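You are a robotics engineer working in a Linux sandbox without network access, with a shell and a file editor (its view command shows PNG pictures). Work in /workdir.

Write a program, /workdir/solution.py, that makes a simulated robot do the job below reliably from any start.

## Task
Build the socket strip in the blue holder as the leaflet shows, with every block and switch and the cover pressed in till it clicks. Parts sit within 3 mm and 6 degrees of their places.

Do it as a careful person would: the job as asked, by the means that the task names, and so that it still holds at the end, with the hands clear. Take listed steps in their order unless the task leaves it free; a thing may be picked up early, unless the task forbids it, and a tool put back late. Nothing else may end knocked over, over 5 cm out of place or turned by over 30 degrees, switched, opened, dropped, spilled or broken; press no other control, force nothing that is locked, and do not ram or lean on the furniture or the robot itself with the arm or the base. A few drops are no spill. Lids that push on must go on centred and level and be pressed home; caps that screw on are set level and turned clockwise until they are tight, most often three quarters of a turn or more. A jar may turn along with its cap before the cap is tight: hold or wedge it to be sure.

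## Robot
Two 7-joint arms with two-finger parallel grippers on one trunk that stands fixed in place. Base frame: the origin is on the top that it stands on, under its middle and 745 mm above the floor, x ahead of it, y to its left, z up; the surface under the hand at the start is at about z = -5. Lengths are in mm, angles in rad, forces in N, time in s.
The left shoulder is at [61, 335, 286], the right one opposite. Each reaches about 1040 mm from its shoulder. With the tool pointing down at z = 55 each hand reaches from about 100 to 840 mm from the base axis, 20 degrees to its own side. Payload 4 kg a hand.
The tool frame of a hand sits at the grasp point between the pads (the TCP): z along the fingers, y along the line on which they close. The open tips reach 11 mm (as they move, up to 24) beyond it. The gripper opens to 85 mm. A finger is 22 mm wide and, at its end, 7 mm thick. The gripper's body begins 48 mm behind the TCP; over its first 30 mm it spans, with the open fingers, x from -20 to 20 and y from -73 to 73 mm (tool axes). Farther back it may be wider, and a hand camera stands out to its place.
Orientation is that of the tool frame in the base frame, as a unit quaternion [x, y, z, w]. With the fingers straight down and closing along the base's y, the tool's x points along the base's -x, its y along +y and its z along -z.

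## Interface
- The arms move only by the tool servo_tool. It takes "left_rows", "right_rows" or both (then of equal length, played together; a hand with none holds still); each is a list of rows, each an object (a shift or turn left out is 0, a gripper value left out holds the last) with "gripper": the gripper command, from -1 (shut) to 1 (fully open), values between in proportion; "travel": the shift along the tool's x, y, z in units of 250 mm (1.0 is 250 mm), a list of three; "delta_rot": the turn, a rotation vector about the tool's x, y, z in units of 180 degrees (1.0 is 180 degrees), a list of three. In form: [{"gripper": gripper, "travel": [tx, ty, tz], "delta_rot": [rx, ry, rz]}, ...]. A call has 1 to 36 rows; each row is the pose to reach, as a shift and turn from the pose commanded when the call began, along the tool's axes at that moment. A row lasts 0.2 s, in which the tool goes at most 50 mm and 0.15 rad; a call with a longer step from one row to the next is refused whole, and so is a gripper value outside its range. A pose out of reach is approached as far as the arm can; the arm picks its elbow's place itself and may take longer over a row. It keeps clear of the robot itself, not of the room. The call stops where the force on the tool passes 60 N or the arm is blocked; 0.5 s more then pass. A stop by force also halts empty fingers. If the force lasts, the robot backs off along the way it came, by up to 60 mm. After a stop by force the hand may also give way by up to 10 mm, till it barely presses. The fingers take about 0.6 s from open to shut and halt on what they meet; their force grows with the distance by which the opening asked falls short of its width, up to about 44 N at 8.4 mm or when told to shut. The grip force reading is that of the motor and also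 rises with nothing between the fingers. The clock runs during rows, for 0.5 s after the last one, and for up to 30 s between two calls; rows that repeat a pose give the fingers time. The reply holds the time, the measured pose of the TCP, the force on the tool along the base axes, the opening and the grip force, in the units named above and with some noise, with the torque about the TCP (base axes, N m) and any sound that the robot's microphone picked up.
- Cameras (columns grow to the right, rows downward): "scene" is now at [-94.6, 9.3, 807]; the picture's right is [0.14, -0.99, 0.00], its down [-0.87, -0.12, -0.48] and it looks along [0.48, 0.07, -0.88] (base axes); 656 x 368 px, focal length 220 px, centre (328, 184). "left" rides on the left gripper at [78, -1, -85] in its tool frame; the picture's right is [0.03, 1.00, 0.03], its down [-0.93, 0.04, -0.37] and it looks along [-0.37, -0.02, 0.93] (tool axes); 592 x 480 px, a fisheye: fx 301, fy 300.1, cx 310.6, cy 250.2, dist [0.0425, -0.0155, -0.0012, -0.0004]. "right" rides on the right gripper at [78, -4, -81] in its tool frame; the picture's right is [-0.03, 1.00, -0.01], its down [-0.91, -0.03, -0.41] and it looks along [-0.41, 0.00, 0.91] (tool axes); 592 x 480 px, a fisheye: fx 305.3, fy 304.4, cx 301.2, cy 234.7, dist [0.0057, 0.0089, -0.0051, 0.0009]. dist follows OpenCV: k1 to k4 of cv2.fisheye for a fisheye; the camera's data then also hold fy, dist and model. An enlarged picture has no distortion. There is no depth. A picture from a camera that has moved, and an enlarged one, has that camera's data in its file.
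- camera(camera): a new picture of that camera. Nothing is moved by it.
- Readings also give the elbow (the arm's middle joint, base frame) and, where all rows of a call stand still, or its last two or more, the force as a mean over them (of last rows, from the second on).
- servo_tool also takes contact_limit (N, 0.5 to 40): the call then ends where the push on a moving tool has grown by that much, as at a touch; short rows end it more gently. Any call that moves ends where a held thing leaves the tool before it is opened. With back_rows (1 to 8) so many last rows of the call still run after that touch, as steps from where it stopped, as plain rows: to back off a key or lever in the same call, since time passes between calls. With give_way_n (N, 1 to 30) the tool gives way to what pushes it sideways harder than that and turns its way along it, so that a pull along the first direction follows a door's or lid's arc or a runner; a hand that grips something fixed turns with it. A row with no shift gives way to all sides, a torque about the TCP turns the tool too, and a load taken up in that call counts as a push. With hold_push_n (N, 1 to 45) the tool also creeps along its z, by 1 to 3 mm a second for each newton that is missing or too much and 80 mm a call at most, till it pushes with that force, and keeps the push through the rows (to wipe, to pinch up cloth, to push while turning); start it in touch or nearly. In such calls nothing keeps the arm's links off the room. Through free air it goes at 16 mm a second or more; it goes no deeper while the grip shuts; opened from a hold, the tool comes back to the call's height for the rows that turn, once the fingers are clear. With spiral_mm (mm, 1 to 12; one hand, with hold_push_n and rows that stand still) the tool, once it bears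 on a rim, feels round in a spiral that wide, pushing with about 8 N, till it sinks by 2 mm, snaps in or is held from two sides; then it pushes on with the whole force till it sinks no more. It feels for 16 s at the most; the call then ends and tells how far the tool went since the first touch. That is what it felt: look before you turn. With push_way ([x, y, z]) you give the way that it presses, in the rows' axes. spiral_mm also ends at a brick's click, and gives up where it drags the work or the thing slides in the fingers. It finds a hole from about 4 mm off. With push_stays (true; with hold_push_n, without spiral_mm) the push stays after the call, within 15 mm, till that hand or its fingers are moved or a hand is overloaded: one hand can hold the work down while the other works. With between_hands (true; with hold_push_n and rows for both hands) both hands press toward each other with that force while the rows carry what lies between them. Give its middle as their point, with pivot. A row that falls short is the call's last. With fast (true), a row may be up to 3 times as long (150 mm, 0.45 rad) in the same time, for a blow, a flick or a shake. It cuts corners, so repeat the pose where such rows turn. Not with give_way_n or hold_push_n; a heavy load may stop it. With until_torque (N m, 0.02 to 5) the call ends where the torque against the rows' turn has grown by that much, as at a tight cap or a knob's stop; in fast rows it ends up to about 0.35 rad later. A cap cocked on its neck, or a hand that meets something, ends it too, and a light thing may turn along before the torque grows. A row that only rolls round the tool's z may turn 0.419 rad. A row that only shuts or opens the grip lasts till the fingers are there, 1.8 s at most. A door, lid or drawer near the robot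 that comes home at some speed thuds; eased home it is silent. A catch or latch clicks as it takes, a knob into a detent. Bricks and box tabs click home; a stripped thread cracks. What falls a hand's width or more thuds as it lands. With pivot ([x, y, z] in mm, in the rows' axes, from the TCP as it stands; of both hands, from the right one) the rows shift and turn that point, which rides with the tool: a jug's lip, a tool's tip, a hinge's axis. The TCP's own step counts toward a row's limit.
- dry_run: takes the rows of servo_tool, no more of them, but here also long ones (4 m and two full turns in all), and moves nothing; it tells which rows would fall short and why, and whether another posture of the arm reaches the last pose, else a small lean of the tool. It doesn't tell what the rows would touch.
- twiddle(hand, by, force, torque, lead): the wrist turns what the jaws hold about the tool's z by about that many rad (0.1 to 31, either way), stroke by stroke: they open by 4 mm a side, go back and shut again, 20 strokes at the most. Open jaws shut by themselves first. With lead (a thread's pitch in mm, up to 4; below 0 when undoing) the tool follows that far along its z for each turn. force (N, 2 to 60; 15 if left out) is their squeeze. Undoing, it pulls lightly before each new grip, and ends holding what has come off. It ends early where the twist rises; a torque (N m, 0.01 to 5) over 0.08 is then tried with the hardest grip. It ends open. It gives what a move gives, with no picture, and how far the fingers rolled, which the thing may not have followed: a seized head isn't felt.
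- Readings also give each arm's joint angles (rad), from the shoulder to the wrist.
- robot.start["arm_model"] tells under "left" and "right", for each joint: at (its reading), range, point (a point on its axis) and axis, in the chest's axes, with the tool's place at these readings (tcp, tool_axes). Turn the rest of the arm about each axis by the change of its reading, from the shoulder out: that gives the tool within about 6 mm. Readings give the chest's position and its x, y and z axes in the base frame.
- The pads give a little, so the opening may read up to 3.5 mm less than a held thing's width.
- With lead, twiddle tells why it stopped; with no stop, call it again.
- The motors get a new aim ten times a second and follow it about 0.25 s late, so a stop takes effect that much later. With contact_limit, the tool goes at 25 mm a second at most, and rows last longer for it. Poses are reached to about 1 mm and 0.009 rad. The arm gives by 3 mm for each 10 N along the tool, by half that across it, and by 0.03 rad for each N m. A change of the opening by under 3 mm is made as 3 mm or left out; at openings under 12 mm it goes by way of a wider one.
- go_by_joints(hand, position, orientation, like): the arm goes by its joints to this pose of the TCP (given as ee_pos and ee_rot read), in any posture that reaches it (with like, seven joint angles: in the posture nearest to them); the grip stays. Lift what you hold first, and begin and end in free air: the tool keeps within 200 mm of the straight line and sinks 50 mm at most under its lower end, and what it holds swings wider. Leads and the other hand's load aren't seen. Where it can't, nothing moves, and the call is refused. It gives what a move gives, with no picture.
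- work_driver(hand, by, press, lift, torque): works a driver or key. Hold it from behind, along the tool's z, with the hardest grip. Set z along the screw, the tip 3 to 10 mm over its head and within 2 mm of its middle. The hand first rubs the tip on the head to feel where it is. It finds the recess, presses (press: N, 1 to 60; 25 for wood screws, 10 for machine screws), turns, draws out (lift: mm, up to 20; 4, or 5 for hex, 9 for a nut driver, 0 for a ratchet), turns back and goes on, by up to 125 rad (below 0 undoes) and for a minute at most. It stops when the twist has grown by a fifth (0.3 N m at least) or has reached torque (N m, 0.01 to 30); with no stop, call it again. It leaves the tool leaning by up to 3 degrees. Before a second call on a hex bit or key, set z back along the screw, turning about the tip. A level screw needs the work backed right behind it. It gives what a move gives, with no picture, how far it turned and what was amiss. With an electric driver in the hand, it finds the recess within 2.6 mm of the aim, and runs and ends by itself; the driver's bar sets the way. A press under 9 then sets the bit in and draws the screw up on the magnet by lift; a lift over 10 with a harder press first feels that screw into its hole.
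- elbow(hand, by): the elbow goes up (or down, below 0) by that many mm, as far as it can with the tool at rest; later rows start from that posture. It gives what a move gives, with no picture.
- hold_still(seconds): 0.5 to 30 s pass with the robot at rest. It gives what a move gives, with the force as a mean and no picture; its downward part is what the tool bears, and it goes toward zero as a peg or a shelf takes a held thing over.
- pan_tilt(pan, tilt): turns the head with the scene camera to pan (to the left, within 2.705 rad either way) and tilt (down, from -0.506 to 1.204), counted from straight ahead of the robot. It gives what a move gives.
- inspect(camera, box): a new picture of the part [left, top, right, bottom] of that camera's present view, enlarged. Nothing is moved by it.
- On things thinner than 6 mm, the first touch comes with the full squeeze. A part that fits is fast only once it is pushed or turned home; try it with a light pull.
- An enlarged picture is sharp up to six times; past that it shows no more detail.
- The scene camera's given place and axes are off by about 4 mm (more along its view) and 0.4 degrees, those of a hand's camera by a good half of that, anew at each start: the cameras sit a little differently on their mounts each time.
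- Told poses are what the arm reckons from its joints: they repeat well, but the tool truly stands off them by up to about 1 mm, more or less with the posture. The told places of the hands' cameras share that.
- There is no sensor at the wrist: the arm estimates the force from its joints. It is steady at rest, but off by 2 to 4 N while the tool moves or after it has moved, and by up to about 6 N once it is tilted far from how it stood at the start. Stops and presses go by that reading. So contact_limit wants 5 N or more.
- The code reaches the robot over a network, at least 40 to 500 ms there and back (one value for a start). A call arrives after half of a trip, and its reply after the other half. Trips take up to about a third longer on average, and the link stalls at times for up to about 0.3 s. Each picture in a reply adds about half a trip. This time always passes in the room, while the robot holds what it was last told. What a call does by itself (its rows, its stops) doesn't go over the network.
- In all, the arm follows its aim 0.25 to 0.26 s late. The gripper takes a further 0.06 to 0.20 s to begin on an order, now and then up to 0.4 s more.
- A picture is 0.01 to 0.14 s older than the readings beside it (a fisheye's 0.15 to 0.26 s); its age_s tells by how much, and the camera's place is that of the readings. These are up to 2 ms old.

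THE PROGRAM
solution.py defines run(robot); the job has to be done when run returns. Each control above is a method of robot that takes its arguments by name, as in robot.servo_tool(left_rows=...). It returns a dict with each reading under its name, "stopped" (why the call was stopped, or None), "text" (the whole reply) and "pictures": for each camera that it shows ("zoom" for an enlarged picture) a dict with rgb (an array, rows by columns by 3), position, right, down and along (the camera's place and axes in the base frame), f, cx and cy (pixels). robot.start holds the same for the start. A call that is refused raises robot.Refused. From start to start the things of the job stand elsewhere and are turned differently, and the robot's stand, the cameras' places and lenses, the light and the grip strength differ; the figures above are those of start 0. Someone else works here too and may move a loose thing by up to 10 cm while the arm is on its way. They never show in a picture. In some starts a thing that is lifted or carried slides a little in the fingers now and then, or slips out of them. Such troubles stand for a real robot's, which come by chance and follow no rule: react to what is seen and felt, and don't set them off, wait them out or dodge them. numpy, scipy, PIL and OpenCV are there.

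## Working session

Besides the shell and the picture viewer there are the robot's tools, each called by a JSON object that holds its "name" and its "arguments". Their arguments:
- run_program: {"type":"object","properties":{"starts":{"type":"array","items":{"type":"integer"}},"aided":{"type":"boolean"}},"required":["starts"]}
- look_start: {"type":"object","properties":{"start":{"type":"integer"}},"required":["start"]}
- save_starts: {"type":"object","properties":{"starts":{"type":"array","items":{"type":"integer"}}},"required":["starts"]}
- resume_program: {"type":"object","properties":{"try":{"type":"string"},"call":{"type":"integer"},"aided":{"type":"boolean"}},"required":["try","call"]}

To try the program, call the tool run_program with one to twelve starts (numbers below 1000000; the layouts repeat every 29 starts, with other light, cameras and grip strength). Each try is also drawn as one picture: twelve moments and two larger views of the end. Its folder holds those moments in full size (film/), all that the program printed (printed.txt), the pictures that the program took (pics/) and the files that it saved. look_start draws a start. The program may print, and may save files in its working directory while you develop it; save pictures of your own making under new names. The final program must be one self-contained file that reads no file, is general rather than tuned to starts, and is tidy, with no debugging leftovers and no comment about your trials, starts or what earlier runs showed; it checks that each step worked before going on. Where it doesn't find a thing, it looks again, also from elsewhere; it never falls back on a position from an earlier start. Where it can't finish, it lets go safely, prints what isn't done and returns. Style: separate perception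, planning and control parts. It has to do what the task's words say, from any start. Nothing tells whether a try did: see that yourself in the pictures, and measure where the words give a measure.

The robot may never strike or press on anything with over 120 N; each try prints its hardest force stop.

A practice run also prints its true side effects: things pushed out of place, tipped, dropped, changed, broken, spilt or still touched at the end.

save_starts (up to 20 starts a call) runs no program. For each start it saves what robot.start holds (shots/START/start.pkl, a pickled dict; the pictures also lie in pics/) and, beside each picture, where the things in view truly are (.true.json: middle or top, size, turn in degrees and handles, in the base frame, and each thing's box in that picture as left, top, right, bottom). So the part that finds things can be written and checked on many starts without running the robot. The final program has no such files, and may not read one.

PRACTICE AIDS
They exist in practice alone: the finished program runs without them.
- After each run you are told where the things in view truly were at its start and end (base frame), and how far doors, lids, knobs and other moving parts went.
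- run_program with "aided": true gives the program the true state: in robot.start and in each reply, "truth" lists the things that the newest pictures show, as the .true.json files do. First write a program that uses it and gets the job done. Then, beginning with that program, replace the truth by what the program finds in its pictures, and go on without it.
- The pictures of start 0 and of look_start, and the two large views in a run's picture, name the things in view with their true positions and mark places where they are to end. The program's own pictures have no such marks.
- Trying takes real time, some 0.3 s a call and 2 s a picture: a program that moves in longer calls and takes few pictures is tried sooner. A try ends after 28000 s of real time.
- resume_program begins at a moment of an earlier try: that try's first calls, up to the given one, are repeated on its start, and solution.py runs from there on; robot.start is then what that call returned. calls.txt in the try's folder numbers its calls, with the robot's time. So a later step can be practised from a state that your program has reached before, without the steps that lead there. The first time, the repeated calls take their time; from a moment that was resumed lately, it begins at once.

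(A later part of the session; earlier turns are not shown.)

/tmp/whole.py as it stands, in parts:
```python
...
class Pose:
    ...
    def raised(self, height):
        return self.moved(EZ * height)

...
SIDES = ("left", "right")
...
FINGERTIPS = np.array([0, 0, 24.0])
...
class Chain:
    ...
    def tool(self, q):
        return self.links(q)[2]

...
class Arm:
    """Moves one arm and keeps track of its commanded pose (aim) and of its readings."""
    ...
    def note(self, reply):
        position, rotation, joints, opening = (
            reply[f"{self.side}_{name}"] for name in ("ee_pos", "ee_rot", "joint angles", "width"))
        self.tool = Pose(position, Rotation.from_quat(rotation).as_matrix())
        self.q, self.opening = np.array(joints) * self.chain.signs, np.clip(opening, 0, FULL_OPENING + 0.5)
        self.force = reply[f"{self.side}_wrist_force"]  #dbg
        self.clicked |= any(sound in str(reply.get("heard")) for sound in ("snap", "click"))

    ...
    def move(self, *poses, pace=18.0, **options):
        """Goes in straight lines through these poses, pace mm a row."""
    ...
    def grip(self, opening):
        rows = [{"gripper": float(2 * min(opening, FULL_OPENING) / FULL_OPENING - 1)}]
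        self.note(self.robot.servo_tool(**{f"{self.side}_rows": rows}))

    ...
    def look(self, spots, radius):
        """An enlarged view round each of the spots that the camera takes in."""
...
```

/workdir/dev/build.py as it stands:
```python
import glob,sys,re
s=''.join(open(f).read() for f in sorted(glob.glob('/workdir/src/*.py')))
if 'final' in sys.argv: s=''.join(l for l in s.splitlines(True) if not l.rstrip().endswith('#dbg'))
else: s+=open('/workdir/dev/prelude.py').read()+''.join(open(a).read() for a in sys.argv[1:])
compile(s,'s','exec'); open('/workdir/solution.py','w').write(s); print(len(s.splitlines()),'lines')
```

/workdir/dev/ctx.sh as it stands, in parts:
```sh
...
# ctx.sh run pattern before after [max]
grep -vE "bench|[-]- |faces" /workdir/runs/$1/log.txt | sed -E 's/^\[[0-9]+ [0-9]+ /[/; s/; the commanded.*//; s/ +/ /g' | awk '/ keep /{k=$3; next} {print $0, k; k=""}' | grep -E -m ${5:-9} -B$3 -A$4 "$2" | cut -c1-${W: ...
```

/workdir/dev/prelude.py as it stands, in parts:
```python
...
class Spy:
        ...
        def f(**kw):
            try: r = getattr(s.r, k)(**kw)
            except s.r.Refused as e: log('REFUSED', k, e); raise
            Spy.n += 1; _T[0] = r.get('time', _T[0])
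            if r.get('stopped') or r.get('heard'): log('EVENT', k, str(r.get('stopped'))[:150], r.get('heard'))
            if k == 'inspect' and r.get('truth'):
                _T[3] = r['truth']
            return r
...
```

{"name": "run_program", "arguments": {"starts": [0,1,2,3,4,5,6,28]}}

```text
start 0: the program ran to its end; ended at 754 s after 321 calls; force stops 0; side effects: ps rail1 was dropped, not set down; picture: runs/057_start0/film.png
truly, at the start (base frame, mm): brass contact rail middle [342.0, 380.0, 8.0], turned -92.0 degrees; brass contact rail middle [374.0, 379.0, 8.0], turned -92.0 degrees; mains connector middle [399.0, 567.0, 5.0], turned -165.0 degrees; fuse carrier middle [393.0, 150.0, 0.0], turned -99.0 degrees; overload breaker middle [470.0, 101.0, 3.0], turned -153.0 degrees; pilot lamp middle [485.0, -109.0, 0.0], turned -103.0 degrees; red rocker switch middle [334.0, 207.0, 2.0], turned -47.0 degrees; outlet block middle [68.0, 111.0, 11.0], turned -10.0 degrees; yellow rocker switch middle [379.0, -64.0, 2.0], turned -51.0 degrees; outlet block middle [148.0, -165.0, 11.0], turned -98.0 degrees; green rocker switch middle [400.0, -137.0, 2.0], turned 53.0 degrees; outlet block middle [133.0, 141.0, 11.0], turned -52.0 degrees; blue rocker switch middle [465.0, 8.0, 2.0], turned 140.0 degrees; outlet block middle [225.0, -19.0, 11.0], turned -11.0 degrees; charger block middle [222.0, 77.0, 4.0], turned 39.0 degrees; socket strip cover middle [460.0, 321.0, 10.0], turned -88.0 degrees
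truly, at the end (base frame, mm): brass contact rail middle [251.0, 384.0, 12.0], turned -92.0 degrees; brass contact rail middle [318.0, 381.0, 0.0], turned -92.0 degrees; mains connector middle [399.0, 567.0, 5.0], turned -165.0 degrees; fuse carrier middle [393.0, 150.0, 0.0], turned -99.0 degrees; overload breaker middle [470.0, 101.0, 3.0], turned -153.0 degrees; pilot lamp middle [485.0, -109.0, 0.0], turned -103.0 degrees; red rocker switch middle [334.0, 207.0, 2.0], turned -47.0 degrees; outlet block middle [68.0, 111.0, 11.0], turned -10.0 degrees; yellow rocker switch middle [379.0, -64.0, 2.0], turned -51.0 degrees; outlet block middle [148.0, -165.0, 11.0], turned -98.0 degrees; green rocker switch middle [400.0, -137.0, 2.0], turned 53.0 degrees; outlet block middle [133.0, 141.0, 11.0], turned -52.0 degrees; blue rocker switch middle [465.0, 8.0, 2.0], turned 140.0 degrees; outlet block middle [225.0, -19.0, 11.0], turned -11.0 degrees; charger block middle [222.0, 77.0, 4.0], turned 39.0 degrees; socket strip cover middle [460.0, 321.0, 10.0], turned -88.0 degrees
rail seated
gave up no way to bring the rail to its seat

start 1: the program ran to its end; ended at 382 s after 184 calls; force stops 0; side effects: ps rail0 was dropped, not set down; picture: runs/057_start1/film.png
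truly, at the start (base frame, mm): brass contact rail middle [243.0, 428.0, 8.0], turned -84.0 degrees; brass contact rail middle [278.0, 432.0, 8.0], turned -84.0 degrees; mains connector middle [237.0, -13.0, 5.0], turned -63.0 degrees; fuse carrier middle [171.0, -132.0, 0.0], turned 11.0 degrees; overload breaker middle [391.0, -10.0, 3.0], turned -178.0 degrees; pilot lamp middle [200.0, 73.0, 0.0], turned 57.0 degrees; red rocker switch middle [75.0, 69.0, 1.0], turned 137.0 degrees; outlet block middle [294.0, 199.0, 11.0], turned -149.0 degrees; yellow rocker switch middle [445.0, -68.0, 1.0], turned 169.0 degrees; outlet block middle [356.0, 61.0, 11.0], turned 96.0 degrees; green rocker switch middle [274.0, 244.0, 1.0], turned -159.0 degrees; outlet block middle [550.0, -79.0, 11.0], turned 176.0 degrees; blue rocker switch middle [181.0, 161.0, 1.0], turned -27.0 degrees; outlet block middle [290.0, 74.0, 11.0], turned -91.0 degrees; charger block middle [292.0, 657.0, 4.0], turned 26.0 degrees; socket strip cover middle [354.0, 411.0, 10.0], turned -80.0 degrees
truly, at the end (base frame, mm): brass contact rail middle [196.0, 423.0, 12.0], turned -84.0 degrees; brass contact rail middle [151.0, 419.0, 12.0], turned -84.0 degrees; mains connector middle [237.0, -13.0, 5.0], turned -63.0 degrees; fuse carrier middle [171.0, -132.0, 0.0], turned 11.0 degrees; overload breaker middle [391.0, -10.0, 3.0], turned -178.0 degrees; pilot lamp middle [200.0, 73.0, 0.0], turned 57.0 degrees; red rocker switch middle [75.0, 69.0, 1.0], turned 137.0 degrees; outlet block middle [294.0, 199.0, 11.0], turned -149.0 degrees; yellow rocker switch middle [445.0, -68.0, 1.0], turned 169.0 degrees; outlet block middle [356.0, 61.0, 11.0], turned 96.0 degrees; green rocker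 switch middle [274.0, 244.0, 1.0], turned -159.0 degrees; outlet block middle [550.0, -79.0, 11.0], turned 176.0 degrees; blue rocker switch middle [181.0, 161.0, 1.0], turned -27.0 degrees; outlet block middle [290.0, 74.0, 11.0], turned -91.0 degrees; charger block middle [292.0, 657.0, 4.0], turned 26.0 degrees; socket strip cover middle [354.0, 411.0, 10.0], turned -80.0 degrees
rail seated
rail seated

start 2: the program ran to its end; ended at 1069 s after 398 calls; force stops 0; side effects: ps rail1 was dropped, not set down; picture: runs/057_start2/film.png
truly, at the start (base frame, mm): brass contact rail middle [335.0, 375.0, 5.0], turned -95.0 degrees; brass contact rail middle [369.0, 372.0, 5.0], turned -95.0 degrees; mains connector middle [259.0, 12.0, 2.0], turned 93.0 degrees; fuse carrier middle [201.0, 99.0, -3.0], turned 175.0 degrees; overload breaker middle [431.0, -59.0, 0.0], turned -179.0 degrees; pilot lamp middle [143.0, -86.0, -3.0], turned -152.0 degrees; red rocker switch middle [325.0, -101.0, -1.0], turned -99.0 degrees; outlet block middle [502.0, 401.0, 8.0], turned -8.0 degrees; yellow rocker switch middle [376.0, 110.0, -1.0], turned 105.0 degrees; outlet block middle [19.0, 145.0, 8.0], turned -100.0 degrees; green rocker switch middle [312.0, 83.0, -1.0], turned 38.0 degrees; outlet block middle [459.0, -216.0, 8.0], turned 100.0 degrees; blue rocker switch middle [462.0, 14.0, -1.0], turned 50.0 degrees; outlet block middle [427.0, 147.0, 8.0], turned -51.0 degrees; charger block middle [531.0, -95.0, 1.0], turned 138.0 degrees; socket strip cover middle [426.0, 387.0, 8.0], turned -92.0 degrees
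truly, at the end (base frame, mm): brass contact rail middle [288.0, 379.0, 10.0], turned -95.0 degrees; brass contact rail middle [310.0, 376.0, -1.0], turned -95.0 degrees; mains connector middle [259.0, 12.0, 2.0], turned 93.0 degrees; fuse carrier middle [201.0, 99.0, -3.0], turned 175.0 degrees; overload breaker middle [431.0, -59.0, 0.0], turned -179.0 degrees; pilot lamp middle [143.0, -86.0, -3.0], turned -152.0 degrees; red rocker switch middle [325.0, -101.0, -1.0], turned -99.0 degrees; outlet block middle [502.0, 401.0, 8.0], turned -8.0 degrees; yellow rocker switch middle [376.0, 110.0, -1.0], turned 105.0 degrees; outlet block middle [19.0, 145.0, 8.0], turned -100.0 degrees; green rocker switch middle [312.0, 83.0, -1.0], turned 38.0 degrees; outlet block middle [459.0, -216.0, 8.0], turned 100.0 degrees; blue rocker switch middle [462.0, 14.0, -1.0], turned 50.0 degrees; outlet block middle [427.0, 147.0, 8.0], turned -51.0 degrees; charger block middle [531.0, -95.0, 1.0], turned 138.0 degrees; socket strip cover middle [426.0, 387.0, 8.0], turned -92.0 degrees
gave up no way to bring the rail to its seat
gave up no way to bring the rail to its seat

start 3: the program ran to its end; ended at 1217 s after 501 calls; force stops 1, the hardest at 60 N; side effects: ps rail1 was dropped, not set down; picture: runs/057_start3/film.png
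truly, at the start (base frame, mm): brass contact rail middle [344.0, 375.0, 14.0], turned -90.0 degrees; brass contact rail middle [379.0, 375.0, 14.0], turned -90.0 degrees; mains connector middle [314.0, 63.0, 11.0], turned -177.0 degrees; fuse carrier middle [125.0, 259.0, 6.0], turned 95.0 degrees; overload breaker middle [329.0, -5.0, 9.0], turned -92.0 degrees; pilot lamp middle [189.0, 211.0, 6.0], turned -130.0 degrees; red rocker switch middle [415.0, 179.0, 7.0], turned 42.0 degrees; outlet block middle [349.0, 592.0, 17.0], turned -36.0 degrees; yellow rocker switch middle [465.0, 34.0, 7.0], turned 62.0 degrees; outlet block middle [107.0, 77.0, 17.0], turned -179.0 degrees; green rocker switch middle [410.0, 122.0, 7.0], turned -162.0 degrees; outlet block middle [473.0, -236.0, 17.0], turned -148.0 degrees; blue rocker switch middle [197.0, 109.0, 7.0], turned -113.0 degrees; outlet block middle [247.0, -1.0, 17.0], turned -82.0 degrees; charger block middle [331.0, 140.0, 10.0], turned -144.0 degrees; socket strip cover middle [466.0, 411.0, 16.0], turned -96.0 degrees
truly, at the end (base frame, mm): brass contact rail middle [316.0, 374.0, 10.0], turned -91.0 degrees; brass contact rail middle [260.0, 380.0, 19.0], turned -85.0 degrees; mains connector middle [314.0, 63.0, 11.0], turned -177.0 degrees; fuse carrier middle [125.0, 259.0, 6.0], turned 95.0 degrees; overload breaker middle [329.0, -5.0, 9.0], turned -92.0 degrees; pilot lamp middle [189.0, 211.0, 6.0], turned -130.0 degrees; red rocker switch middle [415.0, 179.0, 7.0], turned 42.0 degrees; outlet block middle [349.0, 592.0, 17.0], turned -36.0 degrees; yellow rocker switch middle [465.0, 34.0, 7.0], turned 62.0 degrees; outlet block middle [107.0, 77.0, 17.0], turned -179.0 degrees;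 green rocker switch middle [410.0, 122.0, 7.0], turned -162.0 degrees; outlet block middle [473.0, -236.0, 17.0], turned -148.0 degrees; blue rocker switch middle [197.0, 109.0, 7.0], turned -113.0 degrees; outlet block middle [247.0, -1.0, 17.0], turned -82.0 degrees; charger block middle [331.0, 140.0, 10.0], turned -144.0 degrees; socket strip cover middle [466.0, 411.0, 16.0], turned -96.0 degrees
gave up the fingers missed the rail
gave up the fingers missed the rail

start 4: the program ran to its end; ended at 660 s after 247 calls; force stops 0; side effects: ps rail1 was dropped, not set down; picture: runs/057_start4/film.png
truly, at the start (base frame, mm): brass contact rail middle [316.0, 274.0, 9.0], turned -86.0 degrees; brass contact rail middle [350.0, 276.0, 9.0], turned -86.0 degrees; mains connector middle [299.0, -8.0, 6.0], turned -29.0 degrees; fuse carrier middle [143.0, -50.0, 1.0], turned -112.0 degrees; overload breaker middle [154.0, 20.0, 4.0], turned -7.0 degrees; pilot lamp middle [110.0, 60.0, 1.0], turned -129.0 degrees; red rocker switch middle [255.0, -26.0, 2.0], turned -59.0 degrees; outlet block middle [156.0, 470.0, 12.0], turned 123.0 degrees; yellow rocker switch middle [249.0, -234.0, 2.0], turned 159.0 degrees; outlet block middle [405.0, 10.0, 12.0], turned -140.0 degrees; green rocker switch middle [324.0, 61.0, 2.0], turned 108.0 degrees; outlet block middle [164.0, -164.0, 12.0], turned 2.0 degrees; blue rocker switch middle [279.0, -186.0, 2.0], turned 69.0 degrees; outlet block middle [405.0, -190.0, 12.0], turned 66.0 degrees; charger block middle [348.0, -44.0, 5.0], turned 2.0 degrees; socket strip cover middle [414.0, 247.0, 11.0], turned -88.0 degrees
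truly, at the end (base frame, mm): brass contact rail middle [316.0, 274.0, 9.0], turned -86.0 degrees; brass contact rail middle [294.0, 273.0, 3.0], turned -86.0 degrees; mains connector middle [299.0, -8.0, 6.0], turned -29.0 degrees; fuse carrier middle [143.0, -50.0, 1.0], turned -112.0 degrees; overload breaker middle [154.0, 20.0, 4.0], turned -7.0 degrees; pilot lamp middle [110.0, 60.0, 1.0], turned -129.0 degrees; red rocker switch middle [255.0, -26.0, 2.0], turned -59.0 degrees; outlet block middle [156.0, 470.0, 12.0], turned 123.0 degrees; yellow rocker switch middle [249.0, -234.0, 2.0], turned 159.0 degrees; outlet block middle [405.0, 10.0, 12.0], turned -140.0 degrees; green rocker switch middle [324.0, 61.0, 2.0], turned 108.0 degrees; outlet block middle [164.0, -164.0, 12.0], turned 2.0 degrees; blue rocker switch middle [279.0, -186.0, 2.0], turned 69.0 degrees; outlet block middle [405.0, -190.0, 12.0], turned 66.0 degrees; charger block middle [348.0, -44.0, 5.0], turned 2.0 degrees; socket strip cover middle [414.0, 247.0, 11.0], turned -88.0 degrees
gave up no way to bring the rail to its seat
gave up the left arm fell short: stopped in row 5 (left hand): the held thing left the tool; the commanded pose is now the measured one

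start 5: the program ran to its end; ended at 819 s after 312 calls; force stops 0; side effects: none; picture: runs/057_start5/film.png
truly, at the start (base frame, mm): brass contact rail middle [333.0, 110.0, 5.0], turned -92.0 degrees; brass contact rail middle [367.0, 109.0, 5.0], turned -92.0 degrees; mains connector middle [245.0, -212.0, 2.0], turned 100.0 degrees; fuse carrier middle [478.0, -402.0, -3.0], turned -38.0 degrees; overload breaker middle [133.0, -195.0, 0.0], turned 131.0 degrees; pilot lamp middle [485.0, -340.0, -3.0], turned 179.0 degrees; red rocker switch middle [130.0, -80.0, -2.0], turned -91.0 degrees; outlet block middle [364.0, 316.0, 8.0], turned 2.0 degrees; yellow rocker switch middle [374.0, -302.0, -2.0], turned 16.0 degrees; outlet block middle [339.0, -259.0, 8.0], turned -130.0 degrees; green rocker switch middle [203.0, -137.0, -2.0], turned 18.0 degrees; outlet block middle [345.0, -185.0, 8.0], turned 11.0 degrees; blue rocker switch middle [450.0, -193.0, -2.0], turned -157.0 degrees; outlet block middle [457.0, -243.0, 8.0], turned 179.0 degrees; charger block middle [269.0, -302.0, 1.0], turned 85.0 degrees; socket strip cover middle [444.0, 84.0, 8.0], turned -89.0 degrees
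truly, at the end (base frame, mm): brass contact rail middle [286.0, 111.0, 9.0], turned -92.0 degrees; brass contact rail middle [209.0, 114.0, -8.0], turned -93.0 degrees; mains connector middle [245.0, -212.0, 2.0], turned 100.0 degrees; fuse carrier middle [478.0, -402.0, -3.0], turned -38.0 degrees; overload breaker middle [133.0, -195.0, 0.0], turned 131.0 degrees; pilot lamp middle [485.0, -340.0, -3.0], turned 179.0 degrees; red rocker switch middle [130.0, -80.0, -2.0], turned -91.0 degrees; outlet block middle [364.0, 316.0, 8.0], turned 2.0 degrees; yellow rocker switch middle [374.0, -302.0, -2.0], turned 16.0 degrees; outlet block middle [339.0, -259.0, 8.0], turned -130.0 degrees; green rocker switch middle [203.0, -137.0, -2.0], turned 18.0 degrees; outlet block middle [345.0, -185.0, 8.0], turned 11.0 degrees; blue rocker switch middle [450.0, -193.0, -2.0], turned -157.0 degrees; outlet block middle [457.0, -243.0, 8.0], turned 179.0 degrees; charger block middle [269.0, -302.0, 1.0], turned 85.0 degrees; socket strip cover middle [444.0, 84.0, 8.0], turned -89.0 degrees
gave up no way to bring the rail to its seat
rail seated

start 6: the program ran to its end; ended at 935 s after 316 calls; force stops 0; side effects: ps rail1 was dropped, not set down; picture: runs/057_start6/film.png
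truly, at the start (base frame, mm): brass contact rail middle [250.0, 303.0, 6.0], turned -85.0 degrees; brass contact rail middle [284.0, 306.0, 6.0], turned -85.0 degrees; mains connector middle [360.0, -111.0, 3.0], turned -114.0 degrees; fuse carrier middle [381.0, -2.0, -2.0], turned 96.0 degrees; overload breaker middle [311.0, 134.0, 1.0], turned 90.0 degrees; pilot lamp middle [193.0, 26.0, -2.0], turned -141.0 degrees; red rocker switch middle [330.0, 79.0, -1.0], turned -54.0 degrees; outlet block middle [59.0, 116.0, 9.0], turned -34.0 degrees; yellow rocker switch middle [240.0, -52.0, -1.0], turned -64.0 degrees; outlet block middle [134.0, -205.0, 9.0], turned 23.0 degrees; green rocker switch middle [387.0, 70.0, -1.0], turned 173.0 degrees; outlet block middle [272.0, 29.0, 9.0], turned 84.0 degrees; blue rocker switch middle [116.0, 135.0, -1.0], turned -25.0 degrees; outlet block middle [183.0, -76.0, 9.0], turned 178.0 degrees; charger block middle [262.0, 494.0, 2.0], turned -150.0 degrees; socket strip cover middle [381.0, 329.0, 9.0], turned 89.0 degrees
truly, at the end (base frame, mm): brass contact rail middle [158.0, 293.0, 10.0], turned -85.0 degrees; brass contact rail middle [243.0, 303.0, 6.0], turned -90.0 degrees; mains connector middle [360.0, -111.0, 3.0], turned -114.0 degrees; fuse carrier middle [381.0, -2.0, -2.0], turned 96.0 degrees; overload breaker middle [311.0, 134.0, 1.0], turned 90.0 degrees; pilot lamp middle [193.0, 26.0, -2.0], turned -141.0 degrees; red rocker switch middle [330.0, 79.0, -1.0], turned -54.0 degrees; outlet block middle [59.0, 116.0, 9.0], turned -34.0 degrees; yellow rocker switch middle [240.0, -52.0, -1.0], turned -64.0 degrees; outlet block middle [134.0, -205.0, 9.0], turned 23.0 degrees; green rocker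 switch middle [387.0, 70.0, -1.0], turned 173.0 degrees; outlet block middle [272.0, 29.0, 9.0], turned 84.0 degrees; blue rocker switch middle [116.0, 135.0, -1.0], turned -25.0 degrees; outlet block middle [183.0, -76.0, 9.0], turned 178.0 degrees; charger block middle [262.0, 494.0, 2.0], turned -150.0 degrees; socket strip cover middle [381.0, 329.0, 9.0], turned 89.0 degrees
rail seated
gave up the fingers missed the rail

start 28: the program ran to its end; ended at 772 s after 309 calls; force stops 0; side effects: none; picture: runs/057_start28/film.png
truly, at the start (base frame, mm): brass contact rail middle [260.0, 435.0, 6.0], turned -84.0 degrees; brass contact rail middle [292.0, 439.0, 6.0], turned -84.0 degrees; mains connector middle [261.0, 624.0, 3.0], turned -78.0 degrees; fuse carrier middle [160.0, 209.0, -1.0], turned -42.0 degrees; overload breaker middle [255.0, 124.0, 2.0], turned 20.0 degrees; pilot lamp middle [210.0, 104.0, -1.0], turned -56.0 degrees; red rocker switch middle [48.0, 130.0, 0.0], turned 82.0 degrees; outlet block middle [204.0, 47.0, 9.0], turned -149.0 degrees; yellow rocker switch middle [445.0, 53.0, 0.0], turned -151.0 degrees; outlet block middle [403.0, 198.0, 9.0], turned 111.0 degrees; green rocker switch middle [381.0, 104.0, 0.0], turned 8.0 degrees; outlet block middle [431.0, -46.0, 9.0], turned -58.0 degrees; blue rocker switch middle [102.0, -2.0, 0.0], turned 53.0 degrees; outlet block middle [301.0, 183.0, 9.0], turned 6.0 degrees; charger block middle [226.0, 161.0, 3.0], turned -171.0 degrees; socket strip cover middle [359.0, 451.0, 9.0], turned -81.0 degrees
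truly, at the end (base frame, mm): brass contact rail middle [211.0, 431.0, 10.0], turned -84.0 degrees; brass contact rail middle [169.0, 426.0, 10.0], turned -84.0 degrees; mains connector middle [261.0, 624.0, 3.0], turned -78.0 degrees; fuse carrier middle [160.0, 209.0, -1.0], turned -42.0 degrees; overload breaker middle [255.0, 124.0, 2.0], turned 20.0 degrees; pilot lamp middle [210.0, 104.0, -1.0], turned -56.0 degrees; red rocker switch middle [48.0, 130.0, 0.0], turned 82.0 degrees; outlet block middle [204.0, 47.0, 9.0], turned -149.0 degrees; yellow rocker switch middle [445.0, 53.0, 0.0], turned -151.0 degrees; outlet block middle [403.0, 198.0, 9.0], turned 111.0 degrees; green rocker switch middle [381.0, 104.0, 0.0], turned 8.0 degrees; outlet block middle [431.0, -46.0, 9.0], turned -58.0 degrees; blue rocker switch middle [102.0, -2.0, 0.0], turned 53.0 degrees; outlet block middle [301.0, 183.0, 9.0], turned 6.0 degrees; charger block middle [226.0, 161.0, 3.0], turned -171.0 degrees; socket strip cover middle [359.0, 451.0, 9.0], turned -81.0 degrees
rail seated
gave up no way to bring the rail to its seat
```

```bash
cd /workdir && for s in 0 1 2 3 4 5 6 28; do echo == $s; grep -E "DROPPED|stray rail.*True|relay|route|SETB|\] at |\] grip|EVENT|REFUS" runs/057_start$s/log.txt | sed -E 's/^\[[0-9]+ [0-9]+ /[/; s/; the commanded.*//; s/ +/ /g' | awk '/route/{r=$0; next} /\] at/{a=$0; next} /\] grip/{if($3>10) print a, "grip", $3, $4; else g=r" grip "$4; r=""; next} /DROPPED/{g=""} {if(g)print g; g=""; print}' | cut -c1-230 | uniq -f1 | head -24; done
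```

```text
== 0
[c73] DROPPED [321.98 381.33 84.86]
[c89] stray rail 4 [322.03 382.7 4.15] [ 0. -0.02 1. ] True
[c169] DROPPED [309.91 380.71 85.42]
[c185] stray rail 4 [251.28 383.84 11.71] [ 0. -0.09 1. ] True
[c185] SETBACK no way to bring the rail to its seat
[c230] stray rail 4 [318.16 380.56 -0.01] [0. 0.82 0.57] True
[c230] SETBACK no way to bring the rail to its seat
[c275] stray rail 4 [318.21 380.65 0.06] [0. 0.82 0.58] True
[c275] SETBACK no way to bring the rail to its seat
[c320] stray rail 4 [318.58 380.38 0.53] [-0. 0.8 0.61] True
[c320] SETBACK no way to bring the rail to its seat
[c320] SETBACK FINAL no way to bring the rail to its seat
== 1
[c70] DROPPED [210.2 428.35 81.74]
[c86] stray rail 4 [211.8 420.75 12.31] [-0. -0.01 1. ] True
[c86] route rail 90.88 2 [('l', 27, 2, 8, 212, 421), ('l', 27, 2, 8, 152, 420)] grip 2.0
[c122] EVENT servo_tool stopped in row 2 (left hand): it sank and bears again, or is held from two sides
[c157] DROPPED [197.02 426.92 82.22]
[c169] stray rail 3 [196.44 423.65 10.33] [-0. 0.09 1. ] True
== 2
[c75] DROPPED [308.05 377.08 81.23]
[c93] stray rail 4 [309.43 376.45 -1.66] [-0. 0.66 0.75] True
[c93] SETBACK no way to bring the rail to its seat
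[c138] stray rail 4 [310.69 376.11 -2.03] [0. 0.74 0.67] True
[c138] SETBACK no way to bring the rail to its seat
[c183] stray rail 4 [310.55 376.07 -1.43] [0. 0.74 0.68] True
[c183] SETBACK no way to bring the rail to its seat
[c228] stray rail 4 [310.69 375.99 -1.72] [0. 0.77 0.64] True
[c228] SETBACK no way to bring the rail to its seat
[c228] SETBACK FINAL no way to bring the rail to its seat
[c246] DROPPED [287.07 379. 80.62]
[c262] stray rail 4 [309.92 376.14 -2.12] [-0. 0.66 0.75] True
[c262] stray rail 4 [310.86 376.02 -1.43] [-0. 0.75 0.66] True
[c262] SETBACK no way to bring the rail to its seat
[c307] stray rail 4 [309.88 376.22 -1.91] [-0. 0.66 0.75] True
[c307] SETBACK no way to bring the rail to its seat
[c352] stray rail 4 [309.82 376.13 -2.02] [-0. 0.65 0.76] True
[c352] SETBACK no way to bring the rail to its seat
[c397] stray rail 4 [309.97 376.12 -2.01] [0. 0.66 0.75] True
[c397] SETBACK no way to bring the rail to its seat
[c397] SETBACK FINAL no way to bring the rail to its seat
== 3
[c70] DROPPED [260.7 374.18 88.71]
[c86] stray rail 4 [271.01 378.1 20.8 ] [-0. -1. 0.] True
[c86] relay [('r', 0, [30.0, -0.0, 0.0], [271.0, 378.0, 25.0]), ('r', 45, [30.0, -0.0, 0.0], [380.0, 0.0, 130.0]), ('l', 45, [-60.0, 0.0, -2.0], [380.0, 0.0, 130.0]), ('l', 10, [-60.0, 0.0, -2.0], [250.0, 375.0, 18.0])]
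[c102] at [-0. -0.15 -1.96] [0.2, -0.4, 1.5] grip 20.47 0.0
[c104] SETBACK the fingers missed the rail
[c149] stray rail 4 [270.91 378.19 20.3 ] [ 0. -1. 0.04] True
[c149] relay [('r', 2, [60.0, -0.0, 0.0], [271.0, 378.0, 24.0]), ('r', 45, [60.0, -0.0, 0.0], [380.0, 0.0, 130.0]), ('l', 45, [-60.0, 0.0, -2.0], [380.0, 0.0, 130.0]), ('l', 10, [-60.0, 0.0, -2.0], [250.0, 375.0, 18.0])]
[c165] at [ 0.35 -0.12 -1.23] [-0.2, 0.9, 0.9] grip 20.47 0.0
[c167] SETBACK the fingers missed the rail
[c212] stray rail 4 [271. 378.64 20.27] [ 0. -1. 0.01] True
[c212] relay [('l', 0, [-90.0, -0.0, 0.0], [271.0, 379.0, 24.0]), ('l', 45, [-90.0, -0.0, 0.0], [380.0, 0.0, 130.0]), ('r', 45, [0.0, 0.0, -2.0], [380.0, 0.0, 130.0]), ('r', 10, [0.0, 0.0, -2.0], [250.0, 375.0, 18.0])]
[c226] EVENT servo_tool stopped in row 1 (left hand): the force on the tool passed its limit at 60 N (the readings are from after the stop)
[c225] at [-0.18 0.04 -2.38] [0.2, 0.8, -1.0] grip 20.47 0.0
[c227] SETBACK the fingers missed the rail
[c273] stray rail 4 [258.81 379.06 22.13] [ 0.01 -1. -0.01] True
[c273] relay [('r', 0, [30.0, -0.0, 0.0], [259.0, 379.0, 26.0]), ('r', 45, [30.0, -0.0, 0.0], [380.0, 0.0, 130.0]), ('l', 45, [-60.0, 0.0, -2.0], [380.0, 0.0, 130.0]), ('l', 10, [-60.0, 0.0, -2.0], [250.0, 375.0, 18.0])]
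[c291] at [ 0.36 -0.14 -2.69] [-0.4, 0.0, 1.0] grip 20.47 0.0
[c293] SETBACK the fingers missed the rail
[c293] SETBACK FINAL the fingers missed the rail
[c313] DROPPED [307.11 374.74 90.27]
[c330] stray rail 4 [314.78 373.25 10.69] [-0. 0.99 0.13] True
[c330] stray rail 4 [259.42 378.92 19.85] [ 0.01 -1. -0.02] True
[c330] SETBACK no way to bring the rail to its seat
[c375] stray rail 4 [259.44 379.12 20.91] [ 0. -1. 0.05] True
== 4
[c77] DROPPED [286.66 272.04 86.25]
[c93] stray rail 4 [296.61 241.13 2.3 ] [ 0.01 -0.41 0.91] True
[c93] SETBACK no way to bring the rail to its seat
[c137] stray rail 4 [292.32 273.43 2.85] [-0. -0.56 0.83] True
[c137] SETBACK no way to bring the rail to its seat
[c182] stray rail 4 [293.13 273.38 2.55] [-0. -0.5 0.87] True
[c182] SETBACK no way to bring the rail to its seat
[c227] stray rail 4 [292.49 273.47 3.11] [-0. -0.55 0.84] True
[c227] SETBACK no way to bring the rail to its seat
[c227] SETBACK FINAL no way to bring the rail to its seat
[c227] route rail 69.49 2 [('l', 10, 2, 20, 314, 274), ('l', 10, 2, 20, 267, 271)] grip 2.1
[c245] EVENT servo_tool stopped in row 5 (left hand): the held thing left the tool
[c245] SETBACK FINAL the left arm fell short: stopped in row 5 (left hand): the held thing left the tool
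== 5
[c54] EVENT servo_tool stopped in row 3 (left hand): the held thing left the tool
[c74] DROPPED [248. 113.72 81.72]
[c90] stray rail 4 [332.28 110.6 3.64] [ 0. -0.07 1. ] True
[c90] SETBACK no way to bring the rail to its seat
[c135] stray rail 4 [331.24 77.68 4.84] [ 0. -0.03 1. ] True
[c135] SETBACK no way to bring the rail to its seat
[c180] stray rail 4 [332.53 110.42 4.15] [ 0. -0.03 1. ] True
[c180] SETBACK no way to bring the rail to its seat
[c225] stray rail 4 [209.14 114.74 -7.71] [-0.01 -0.97 0.22] True
[c225] SETBACK no way to bring the rail to its seat
[c225] SETBACK FINAL no way to bring the rail to its seat
[c243] DROPPED [325.86 110.84 82.62]
[c259] stray rail 4 [328.22 110.72 14.37] [0. 0.23 0.97] True
== 6
[c67] DROPPED [184.69 298.06 80.85]
[c84] stray rail 4 [184.81 296.95 19.35] [-0. -0.01 1. ] True
[c146] DROPPED [237.35 302.49 81.65]
[c163] stray rail 4 [157.26 293.35 9.23] [ 0. -0.07 1. ] True
[c163] SETBACK no way to bring the rail to its seat
[c208] stray rail 4 [157.91 293.93 9.59] [ 0. -0.11 0.99] True
[c208] SETBACK no way to bring the rail to its seat
[c253] stray rail 4 [157.86 293.93 10.37] [-0.01 -0.14 0.99] True
[c253] SETBACK no way to bring the rail to its seat
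[c298] stray rail 4 [248.31 303. 6.35] [0. 1. 0.06] True
[c298] relay [('r', 3, [0.0, 0.0, 0.0], [248.0, 303.0, 10.0]), ('r', 45, [0.0, 0.0, 0.0], [380.0, 0.0, 121.0]), ('l', 45, [-60.0, 0.0, -2.0], [380.0, 0.0, 121.0]), ('l', 20, [-60.0, 0.0, -2.0], [203.0, 299.0, 9.0])]
[c312] at [-0.1 0.06 -0.93] [-0.4, 1.0, 2.2] grip 20.11 0.0
[c314] SETBACK the fingers missed the rail
[c314] SETBACK FINAL the fingers missed the rail
== 28
[c69] DROPPED [187.37 427.67 82.51]
[c81] stray rail 3 [187.27 427.53 19.67] [-0. -0. 1.] True
[c154] DROPPED [208.96 431.2 82.9 ]
[c170] stray rail 4 [169.29 425.72 10.35] [-0.01 0.04 1. ] True
[c170] SETBACK no way to bring the rail to its seat
[c216] stray rail 4 [169.48 425.82 9.71] [-0. 0.08 1. ] True
[c216] SETBACK no way to bring the rail to its seat
[c263] stray rail 4 [169.18 425.99 10.16] [-0. 0.04 1. ] True
[c263] SETBACK no way to bring the rail to its seat
[c308] stray rail 4 [169.26 425.79 9.65] [-0. 0.04 1. ] True
[c308] SETBACK no way to bring the rail to its seat
[c308] SETBACK FINAL no way to bring the rail to its seat
```

```bash
cd /workdir && sed -n 97,106p runs/057_start3/calls.txt | cut -c1-200; cat > dev/exp_pinch.py <<'E'
def run(robot):
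    robot = Spy(robot)
    side = min(SIDES, key=lambda s: robot.start[s + '_ee_pos'][2]); arm = Arm(robot, side); t0 = arm.tool
    print(side, arm.tool.p, arm.opening, arm.force)
    for k in range(8):
        arm.move(arm.aim.raised(-0.7), pace=2.0); arm.note(robot.hold_still(seconds=.5)); print(arm.aim.p[2] - t0.p[2], arm.tool.p - t0.p, arm.force)
        if arm.force[2] > 6: break
    arm.look([arm.tool(FINGERTIPS)], 30)
    arm.grip(0); print('grip', arm.opening, arm.tool.p - t0.p, arm.force)
    arm.look([arm.tool(FINGERTIPS)], 30)
    with suppress(Setback): arm.move(arm.aim.raised(40))
    print('up', arm.opening, arm.force)
    arm.look([arm.tool(FINGERTIPS)], 30)
E
python dev/build.py dev/exp_pinch.py
```

```text
97 240.2 s hold_still
98 240.2 s inspect
99 241.3 s servo_tool
100 242.6 s servo_tool
101 244.8 s servo_tool
102 245.5 s servo_tool
103 246.5 s servo_tool
104 247.6 s servo_tool
105 249.2 s servo_tool
106 253.7 s go_by_joints
2517 lines
```

{"name": "resume_program", "arguments": {"try": "057_start3", "call": 102}}

```text
start 3: the program ran to its end; ended at 262 s after 21 calls; force stops 0; side effects: ps rail1 was dropped, not set down; picture: runs/058_start3/film.png
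truly, at the start (base frame, mm): brass contact rail middle [344.0, 375.0, 14.0], turned -90.0 degrees; brass contact rail middle [379.0, 375.0, 14.0], turned -90.0 degrees; mains connector middle [314.0, 63.0, 11.0], turned -177.0 degrees; fuse carrier middle [125.0, 259.0, 6.0], turned 95.0 degrees; overload breaker middle [329.0, -5.0, 9.0], turned -92.0 degrees; pilot lamp middle [189.0, 211.0, 6.0], turned -130.0 degrees; red rocker switch middle [415.0, 179.0, 7.0], turned 42.0 degrees; outlet block middle [349.0, 592.0, 17.0], turned -36.0 degrees; yellow rocker switch middle [465.0, 34.0, 7.0], turned 62.0 degrees; outlet block middle [107.0, 77.0, 17.0], turned -179.0 degrees; green rocker switch middle [410.0, 122.0, 7.0], turned -162.0 degrees; outlet block middle [473.0, -236.0, 17.0], turned -148.0 degrees; blue rocker switch middle [197.0, 109.0, 7.0], turned -113.0 degrees; outlet block middle [247.0, -1.0, 17.0], turned -82.0 degrees; charger block middle [331.0, 140.0, 10.0], turned -144.0 degrees; socket strip cover middle [466.0, 411.0, 16.0], turned -96.0 degrees
truly, at the end (base frame, mm): brass contact rail middle [344.0, 375.0, 14.0], turned -90.0 degrees; brass contact rail middle [256.0, 380.0, 19.0], turned -91.0 degrees; mains connector middle [314.0, 63.0, 11.0], turned -177.0 degrees; fuse carrier middle [125.0, 259.0, 6.0], turned 95.0 degrees; overload breaker middle [329.0, -5.0, 9.0], turned -92.0 degrees; pilot lamp middle [189.0, 211.0, 6.0], turned -130.0 degrees; red rocker switch middle [415.0, 179.0, 7.0], turned 42.0 degrees; outlet block middle [349.0, 592.0, 17.0], turned -36.0 degrees; yellow rocker switch middle [465.0, 34.0, 7.0], turned 62.0 degrees; outlet block middle [107.0, 77.0, 17.0], turned -179.0 degrees;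 green rocker switch middle [410.0, 122.0, 7.0], turned -162.0 degrees; outlet block middle [473.0, -236.0, 17.0], turned -148.0 degrees; blue rocker switch middle [197.0, 109.0, 7.0], turned -113.0 degrees; outlet block middle [247.0, -1.0, 17.0], turned -82.0 degrees; charger block middle [331.0, 140.0, 10.0], turned -144.0 degrees; socket strip cover middle [466.0, 411.0, 16.0], turned -96.0 degrees
right [271.6 347.8  42.8] 25.2 [0.2, -0.4, 1.5]
-0.7000000000000028 [ 0.5  0.2 -1. ] [0.4, -0.5, 1.9]
-1.4000000000000057 [ 0.5  0.2 -1. ] [0.4, -0.5, 1.8]
-2.1000000000000014 [ 0.6  0.4 -1.1] [0.8, 0.6, 4.2]
-2.8000000000000043 [ 0.7  0.4 -1.1] [0.6, -0.3, 5.8]
-3.500000000000007 [ 0.7  0.4 -1.1] [0.5, -0.4, 5.8]
-4.20000000000001 [ 0.7  0.4 -1.1] [0.3, -1.0, 7.2]
grip 0.0 [ 1.7  0.5 -1.1] [-0.3, -0.9, 6.6]
up 0.0 [-1.0, 0.2, 0.2]
```

```bash
cd /workdir && ls runs/058_start3/pics | head; python - <<'E'
import cv2,glob,numpy as np
fs=sorted(glob.glob('/workdir/runs/058_start3/pics/*zoom*.png'))[-3:]
ims=[cv2.resize(cv2.imread(f),(560,560)) for f in fs]; cv2.imwrite('/tmp/m.png',np.hstack(ims))
E
```

```text
123_right.json
123_right.png
138_zoom.json
138_zoom.png
141_zoom.json
141_zoom.png
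145_zoom.json
145_zoom.png
```

View /tmp/m.png

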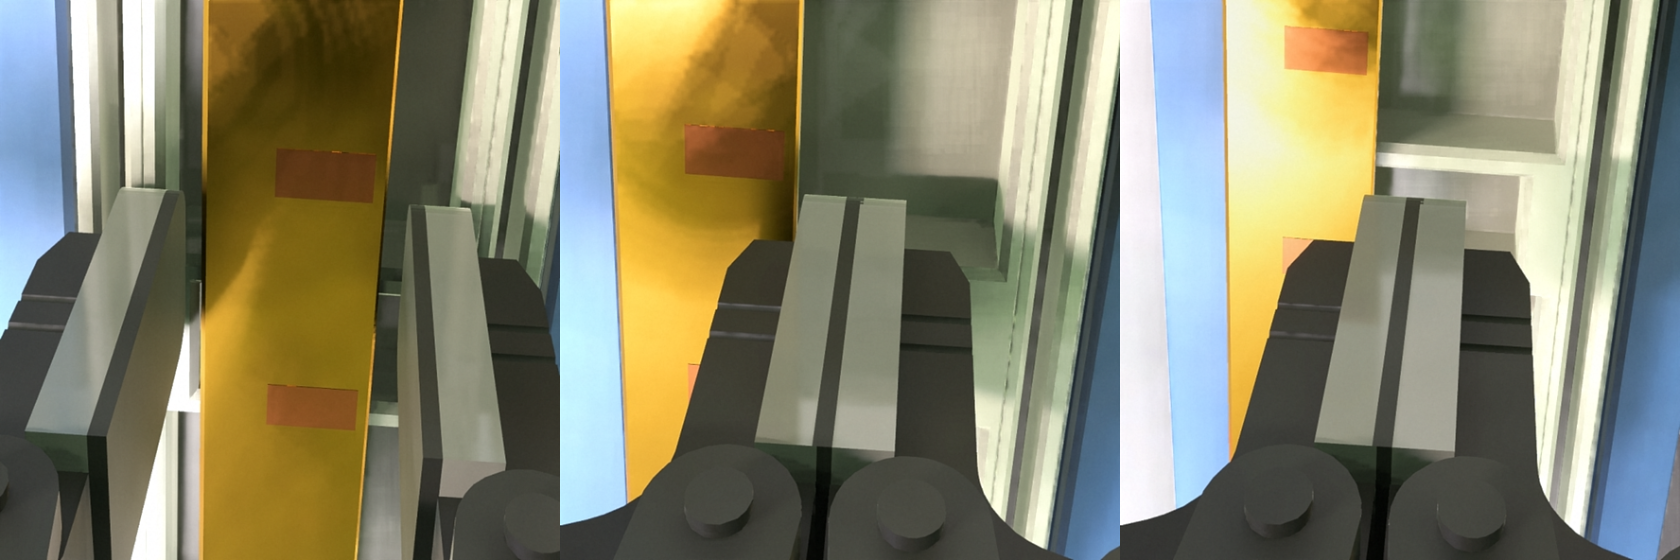

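```bash
cd /workdir && cat > dev/exp_pinch.py <<'E'
def run(robot):
    robot = Spy(robot)
    side = min(SIDES, key=lambda s: robot.start[s + '_ee_pos'][2]); arm = Arm(robot, side); t0 = arm.tool
    arm.move(arm.aim.raised(-5), pace=2.0)
    arm.grip(19); print('grip', arm.opening, arm.tool.p - t0.p, arm.force, arm.tool.R[2])
    arm.look([arm.tool(FINGERTIPS)], 20)
    with suppress(Setback): arm.move(arm.aim.raised(40))
    print('up', arm.opening, arm.force)
    arm.look([arm.tool(FINGERTIPS)], 20)
    arm.grip(0); print('grip', arm.opening)
    arm.look([arm.tool(FINGERTIPS)], 20)
E
python dev/build.py dev/exp_pinch.py
cat > dev/zooms.py <<'E'
import cv2,glob,numpy as np,sys
fs=sorted(glob.glob(f'/workdir/runs/{sys.argv[1]}/pics/*zoom*.png'),key=lambda f:int(f.split('/')[-1].split('_')[0]))[-int(sys.argv[2]):]
ims=[cv2.resize(cv2.imread(f),(480,480)) for f in fs]; cv2.imwrite('/tmp/m.png',np.hstack(ims))
E
```

```text
2515 lines
```

{"name": "resume_program", "arguments": {"try": "057_start3", "call": 102}}

```text
start 3: the program ran to its end; ended at 254 s after 11 calls; force stops 0; side effects: ps rail1 is still touched; picture: runs/059_start3/film.png
truly, at the start (base frame, mm): brass contact rail middle [344.0, 375.0, 14.0], turned -90.0 degrees; brass contact rail middle [379.0, 375.0, 14.0], turned -90.0 degrees; mains connector middle [314.0, 63.0, 11.0], turned -177.0 degrees; fuse carrier middle [125.0, 259.0, 6.0], turned 95.0 degrees; overload breaker middle [329.0, -5.0, 9.0], turned -92.0 degrees; pilot lamp middle [189.0, 211.0, 6.0], turned -130.0 degrees; red rocker switch middle [415.0, 179.0, 7.0], turned 42.0 degrees; outlet block middle [349.0, 592.0, 17.0], turned -36.0 degrees; yellow rocker switch middle [465.0, 34.0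, 7.0], turned 62.0 degrees; outlet block middle [107.0, 77.0, 17.0], turned -179.0 degrees; green rocker switch middle [410.0, 122.0, 7.0], turned -162.0 degrees; outlet block middle [473.0, -236.0, 17.0], turned -148.0 degrees; blue rocker switch middle [197.0, 109.0, 7.0], turned -113.0 degrees; outlet block middle [247.0, -1.0, 17.0], turned -82.0 degrees; charger block middle [331.0, 140.0, 10.0], turned -144.0 degrees; socket strip cover middle [466.0, 411.0, 16.0], turned -96.0 degrees
truly, at the end (base frame, mm): brass contact rail middle [344.0, 375.0, 14.0], turned -90.0 degrees; brass contact rail middle [271.0, 379.0, 58.0], turned -90.0 degrees; mains connector middle [314.0, 63.0, 11.0], turned -177.0 degrees; fuse carrier middle [125.0, 259.0, 6.0], turned 95.0 degrees; overload breaker middle [329.0, -5.0, 9.0], turned -92.0 degrees; pilot lamp middle [189.0, 211.0, 6.0], turned -130.0 degrees; red rocker switch middle [415.0, 179.0, 7.0], turned 42.0 degrees; outlet block middle [349.0, 592.0, 17.0], turned -36.0 degrees; yellow rocker switch middle [465.0, 34.0, 7.0], turned 62.0 degrees; outlet block middle [107.0, 77.0, 17.0], turned -179.0 degrees; green rocker switch middle [410.0, 122.0, 7.0], turned -162.0 degrees; outlet block middle [473.0, -236.0, 17.0], turned -148.0 degrees; blue rocker switch middle [197.0, 109.0, 7.0], turned -113.0 degrees; outlet block middle [247.0, -1.0, 17.0], turned -82.0 degrees; charger block middle [331.0, 140.0, 10.0], turned -144.0 degrees; socket strip cover middle [466.0, 411.0, 16.0], turned -96.0 degrees
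grip 20.4 [-0.7  0.7 -0.9] [-0.4, -0.4, 0.5] [ 0.  0. -1.]
up 20.4 [0.7, 0.6, -2.0]
grip 20.1
```

```bash
cd /workdir && python dev/zooms.py 059_start3 3
```

```text
(no output)
```

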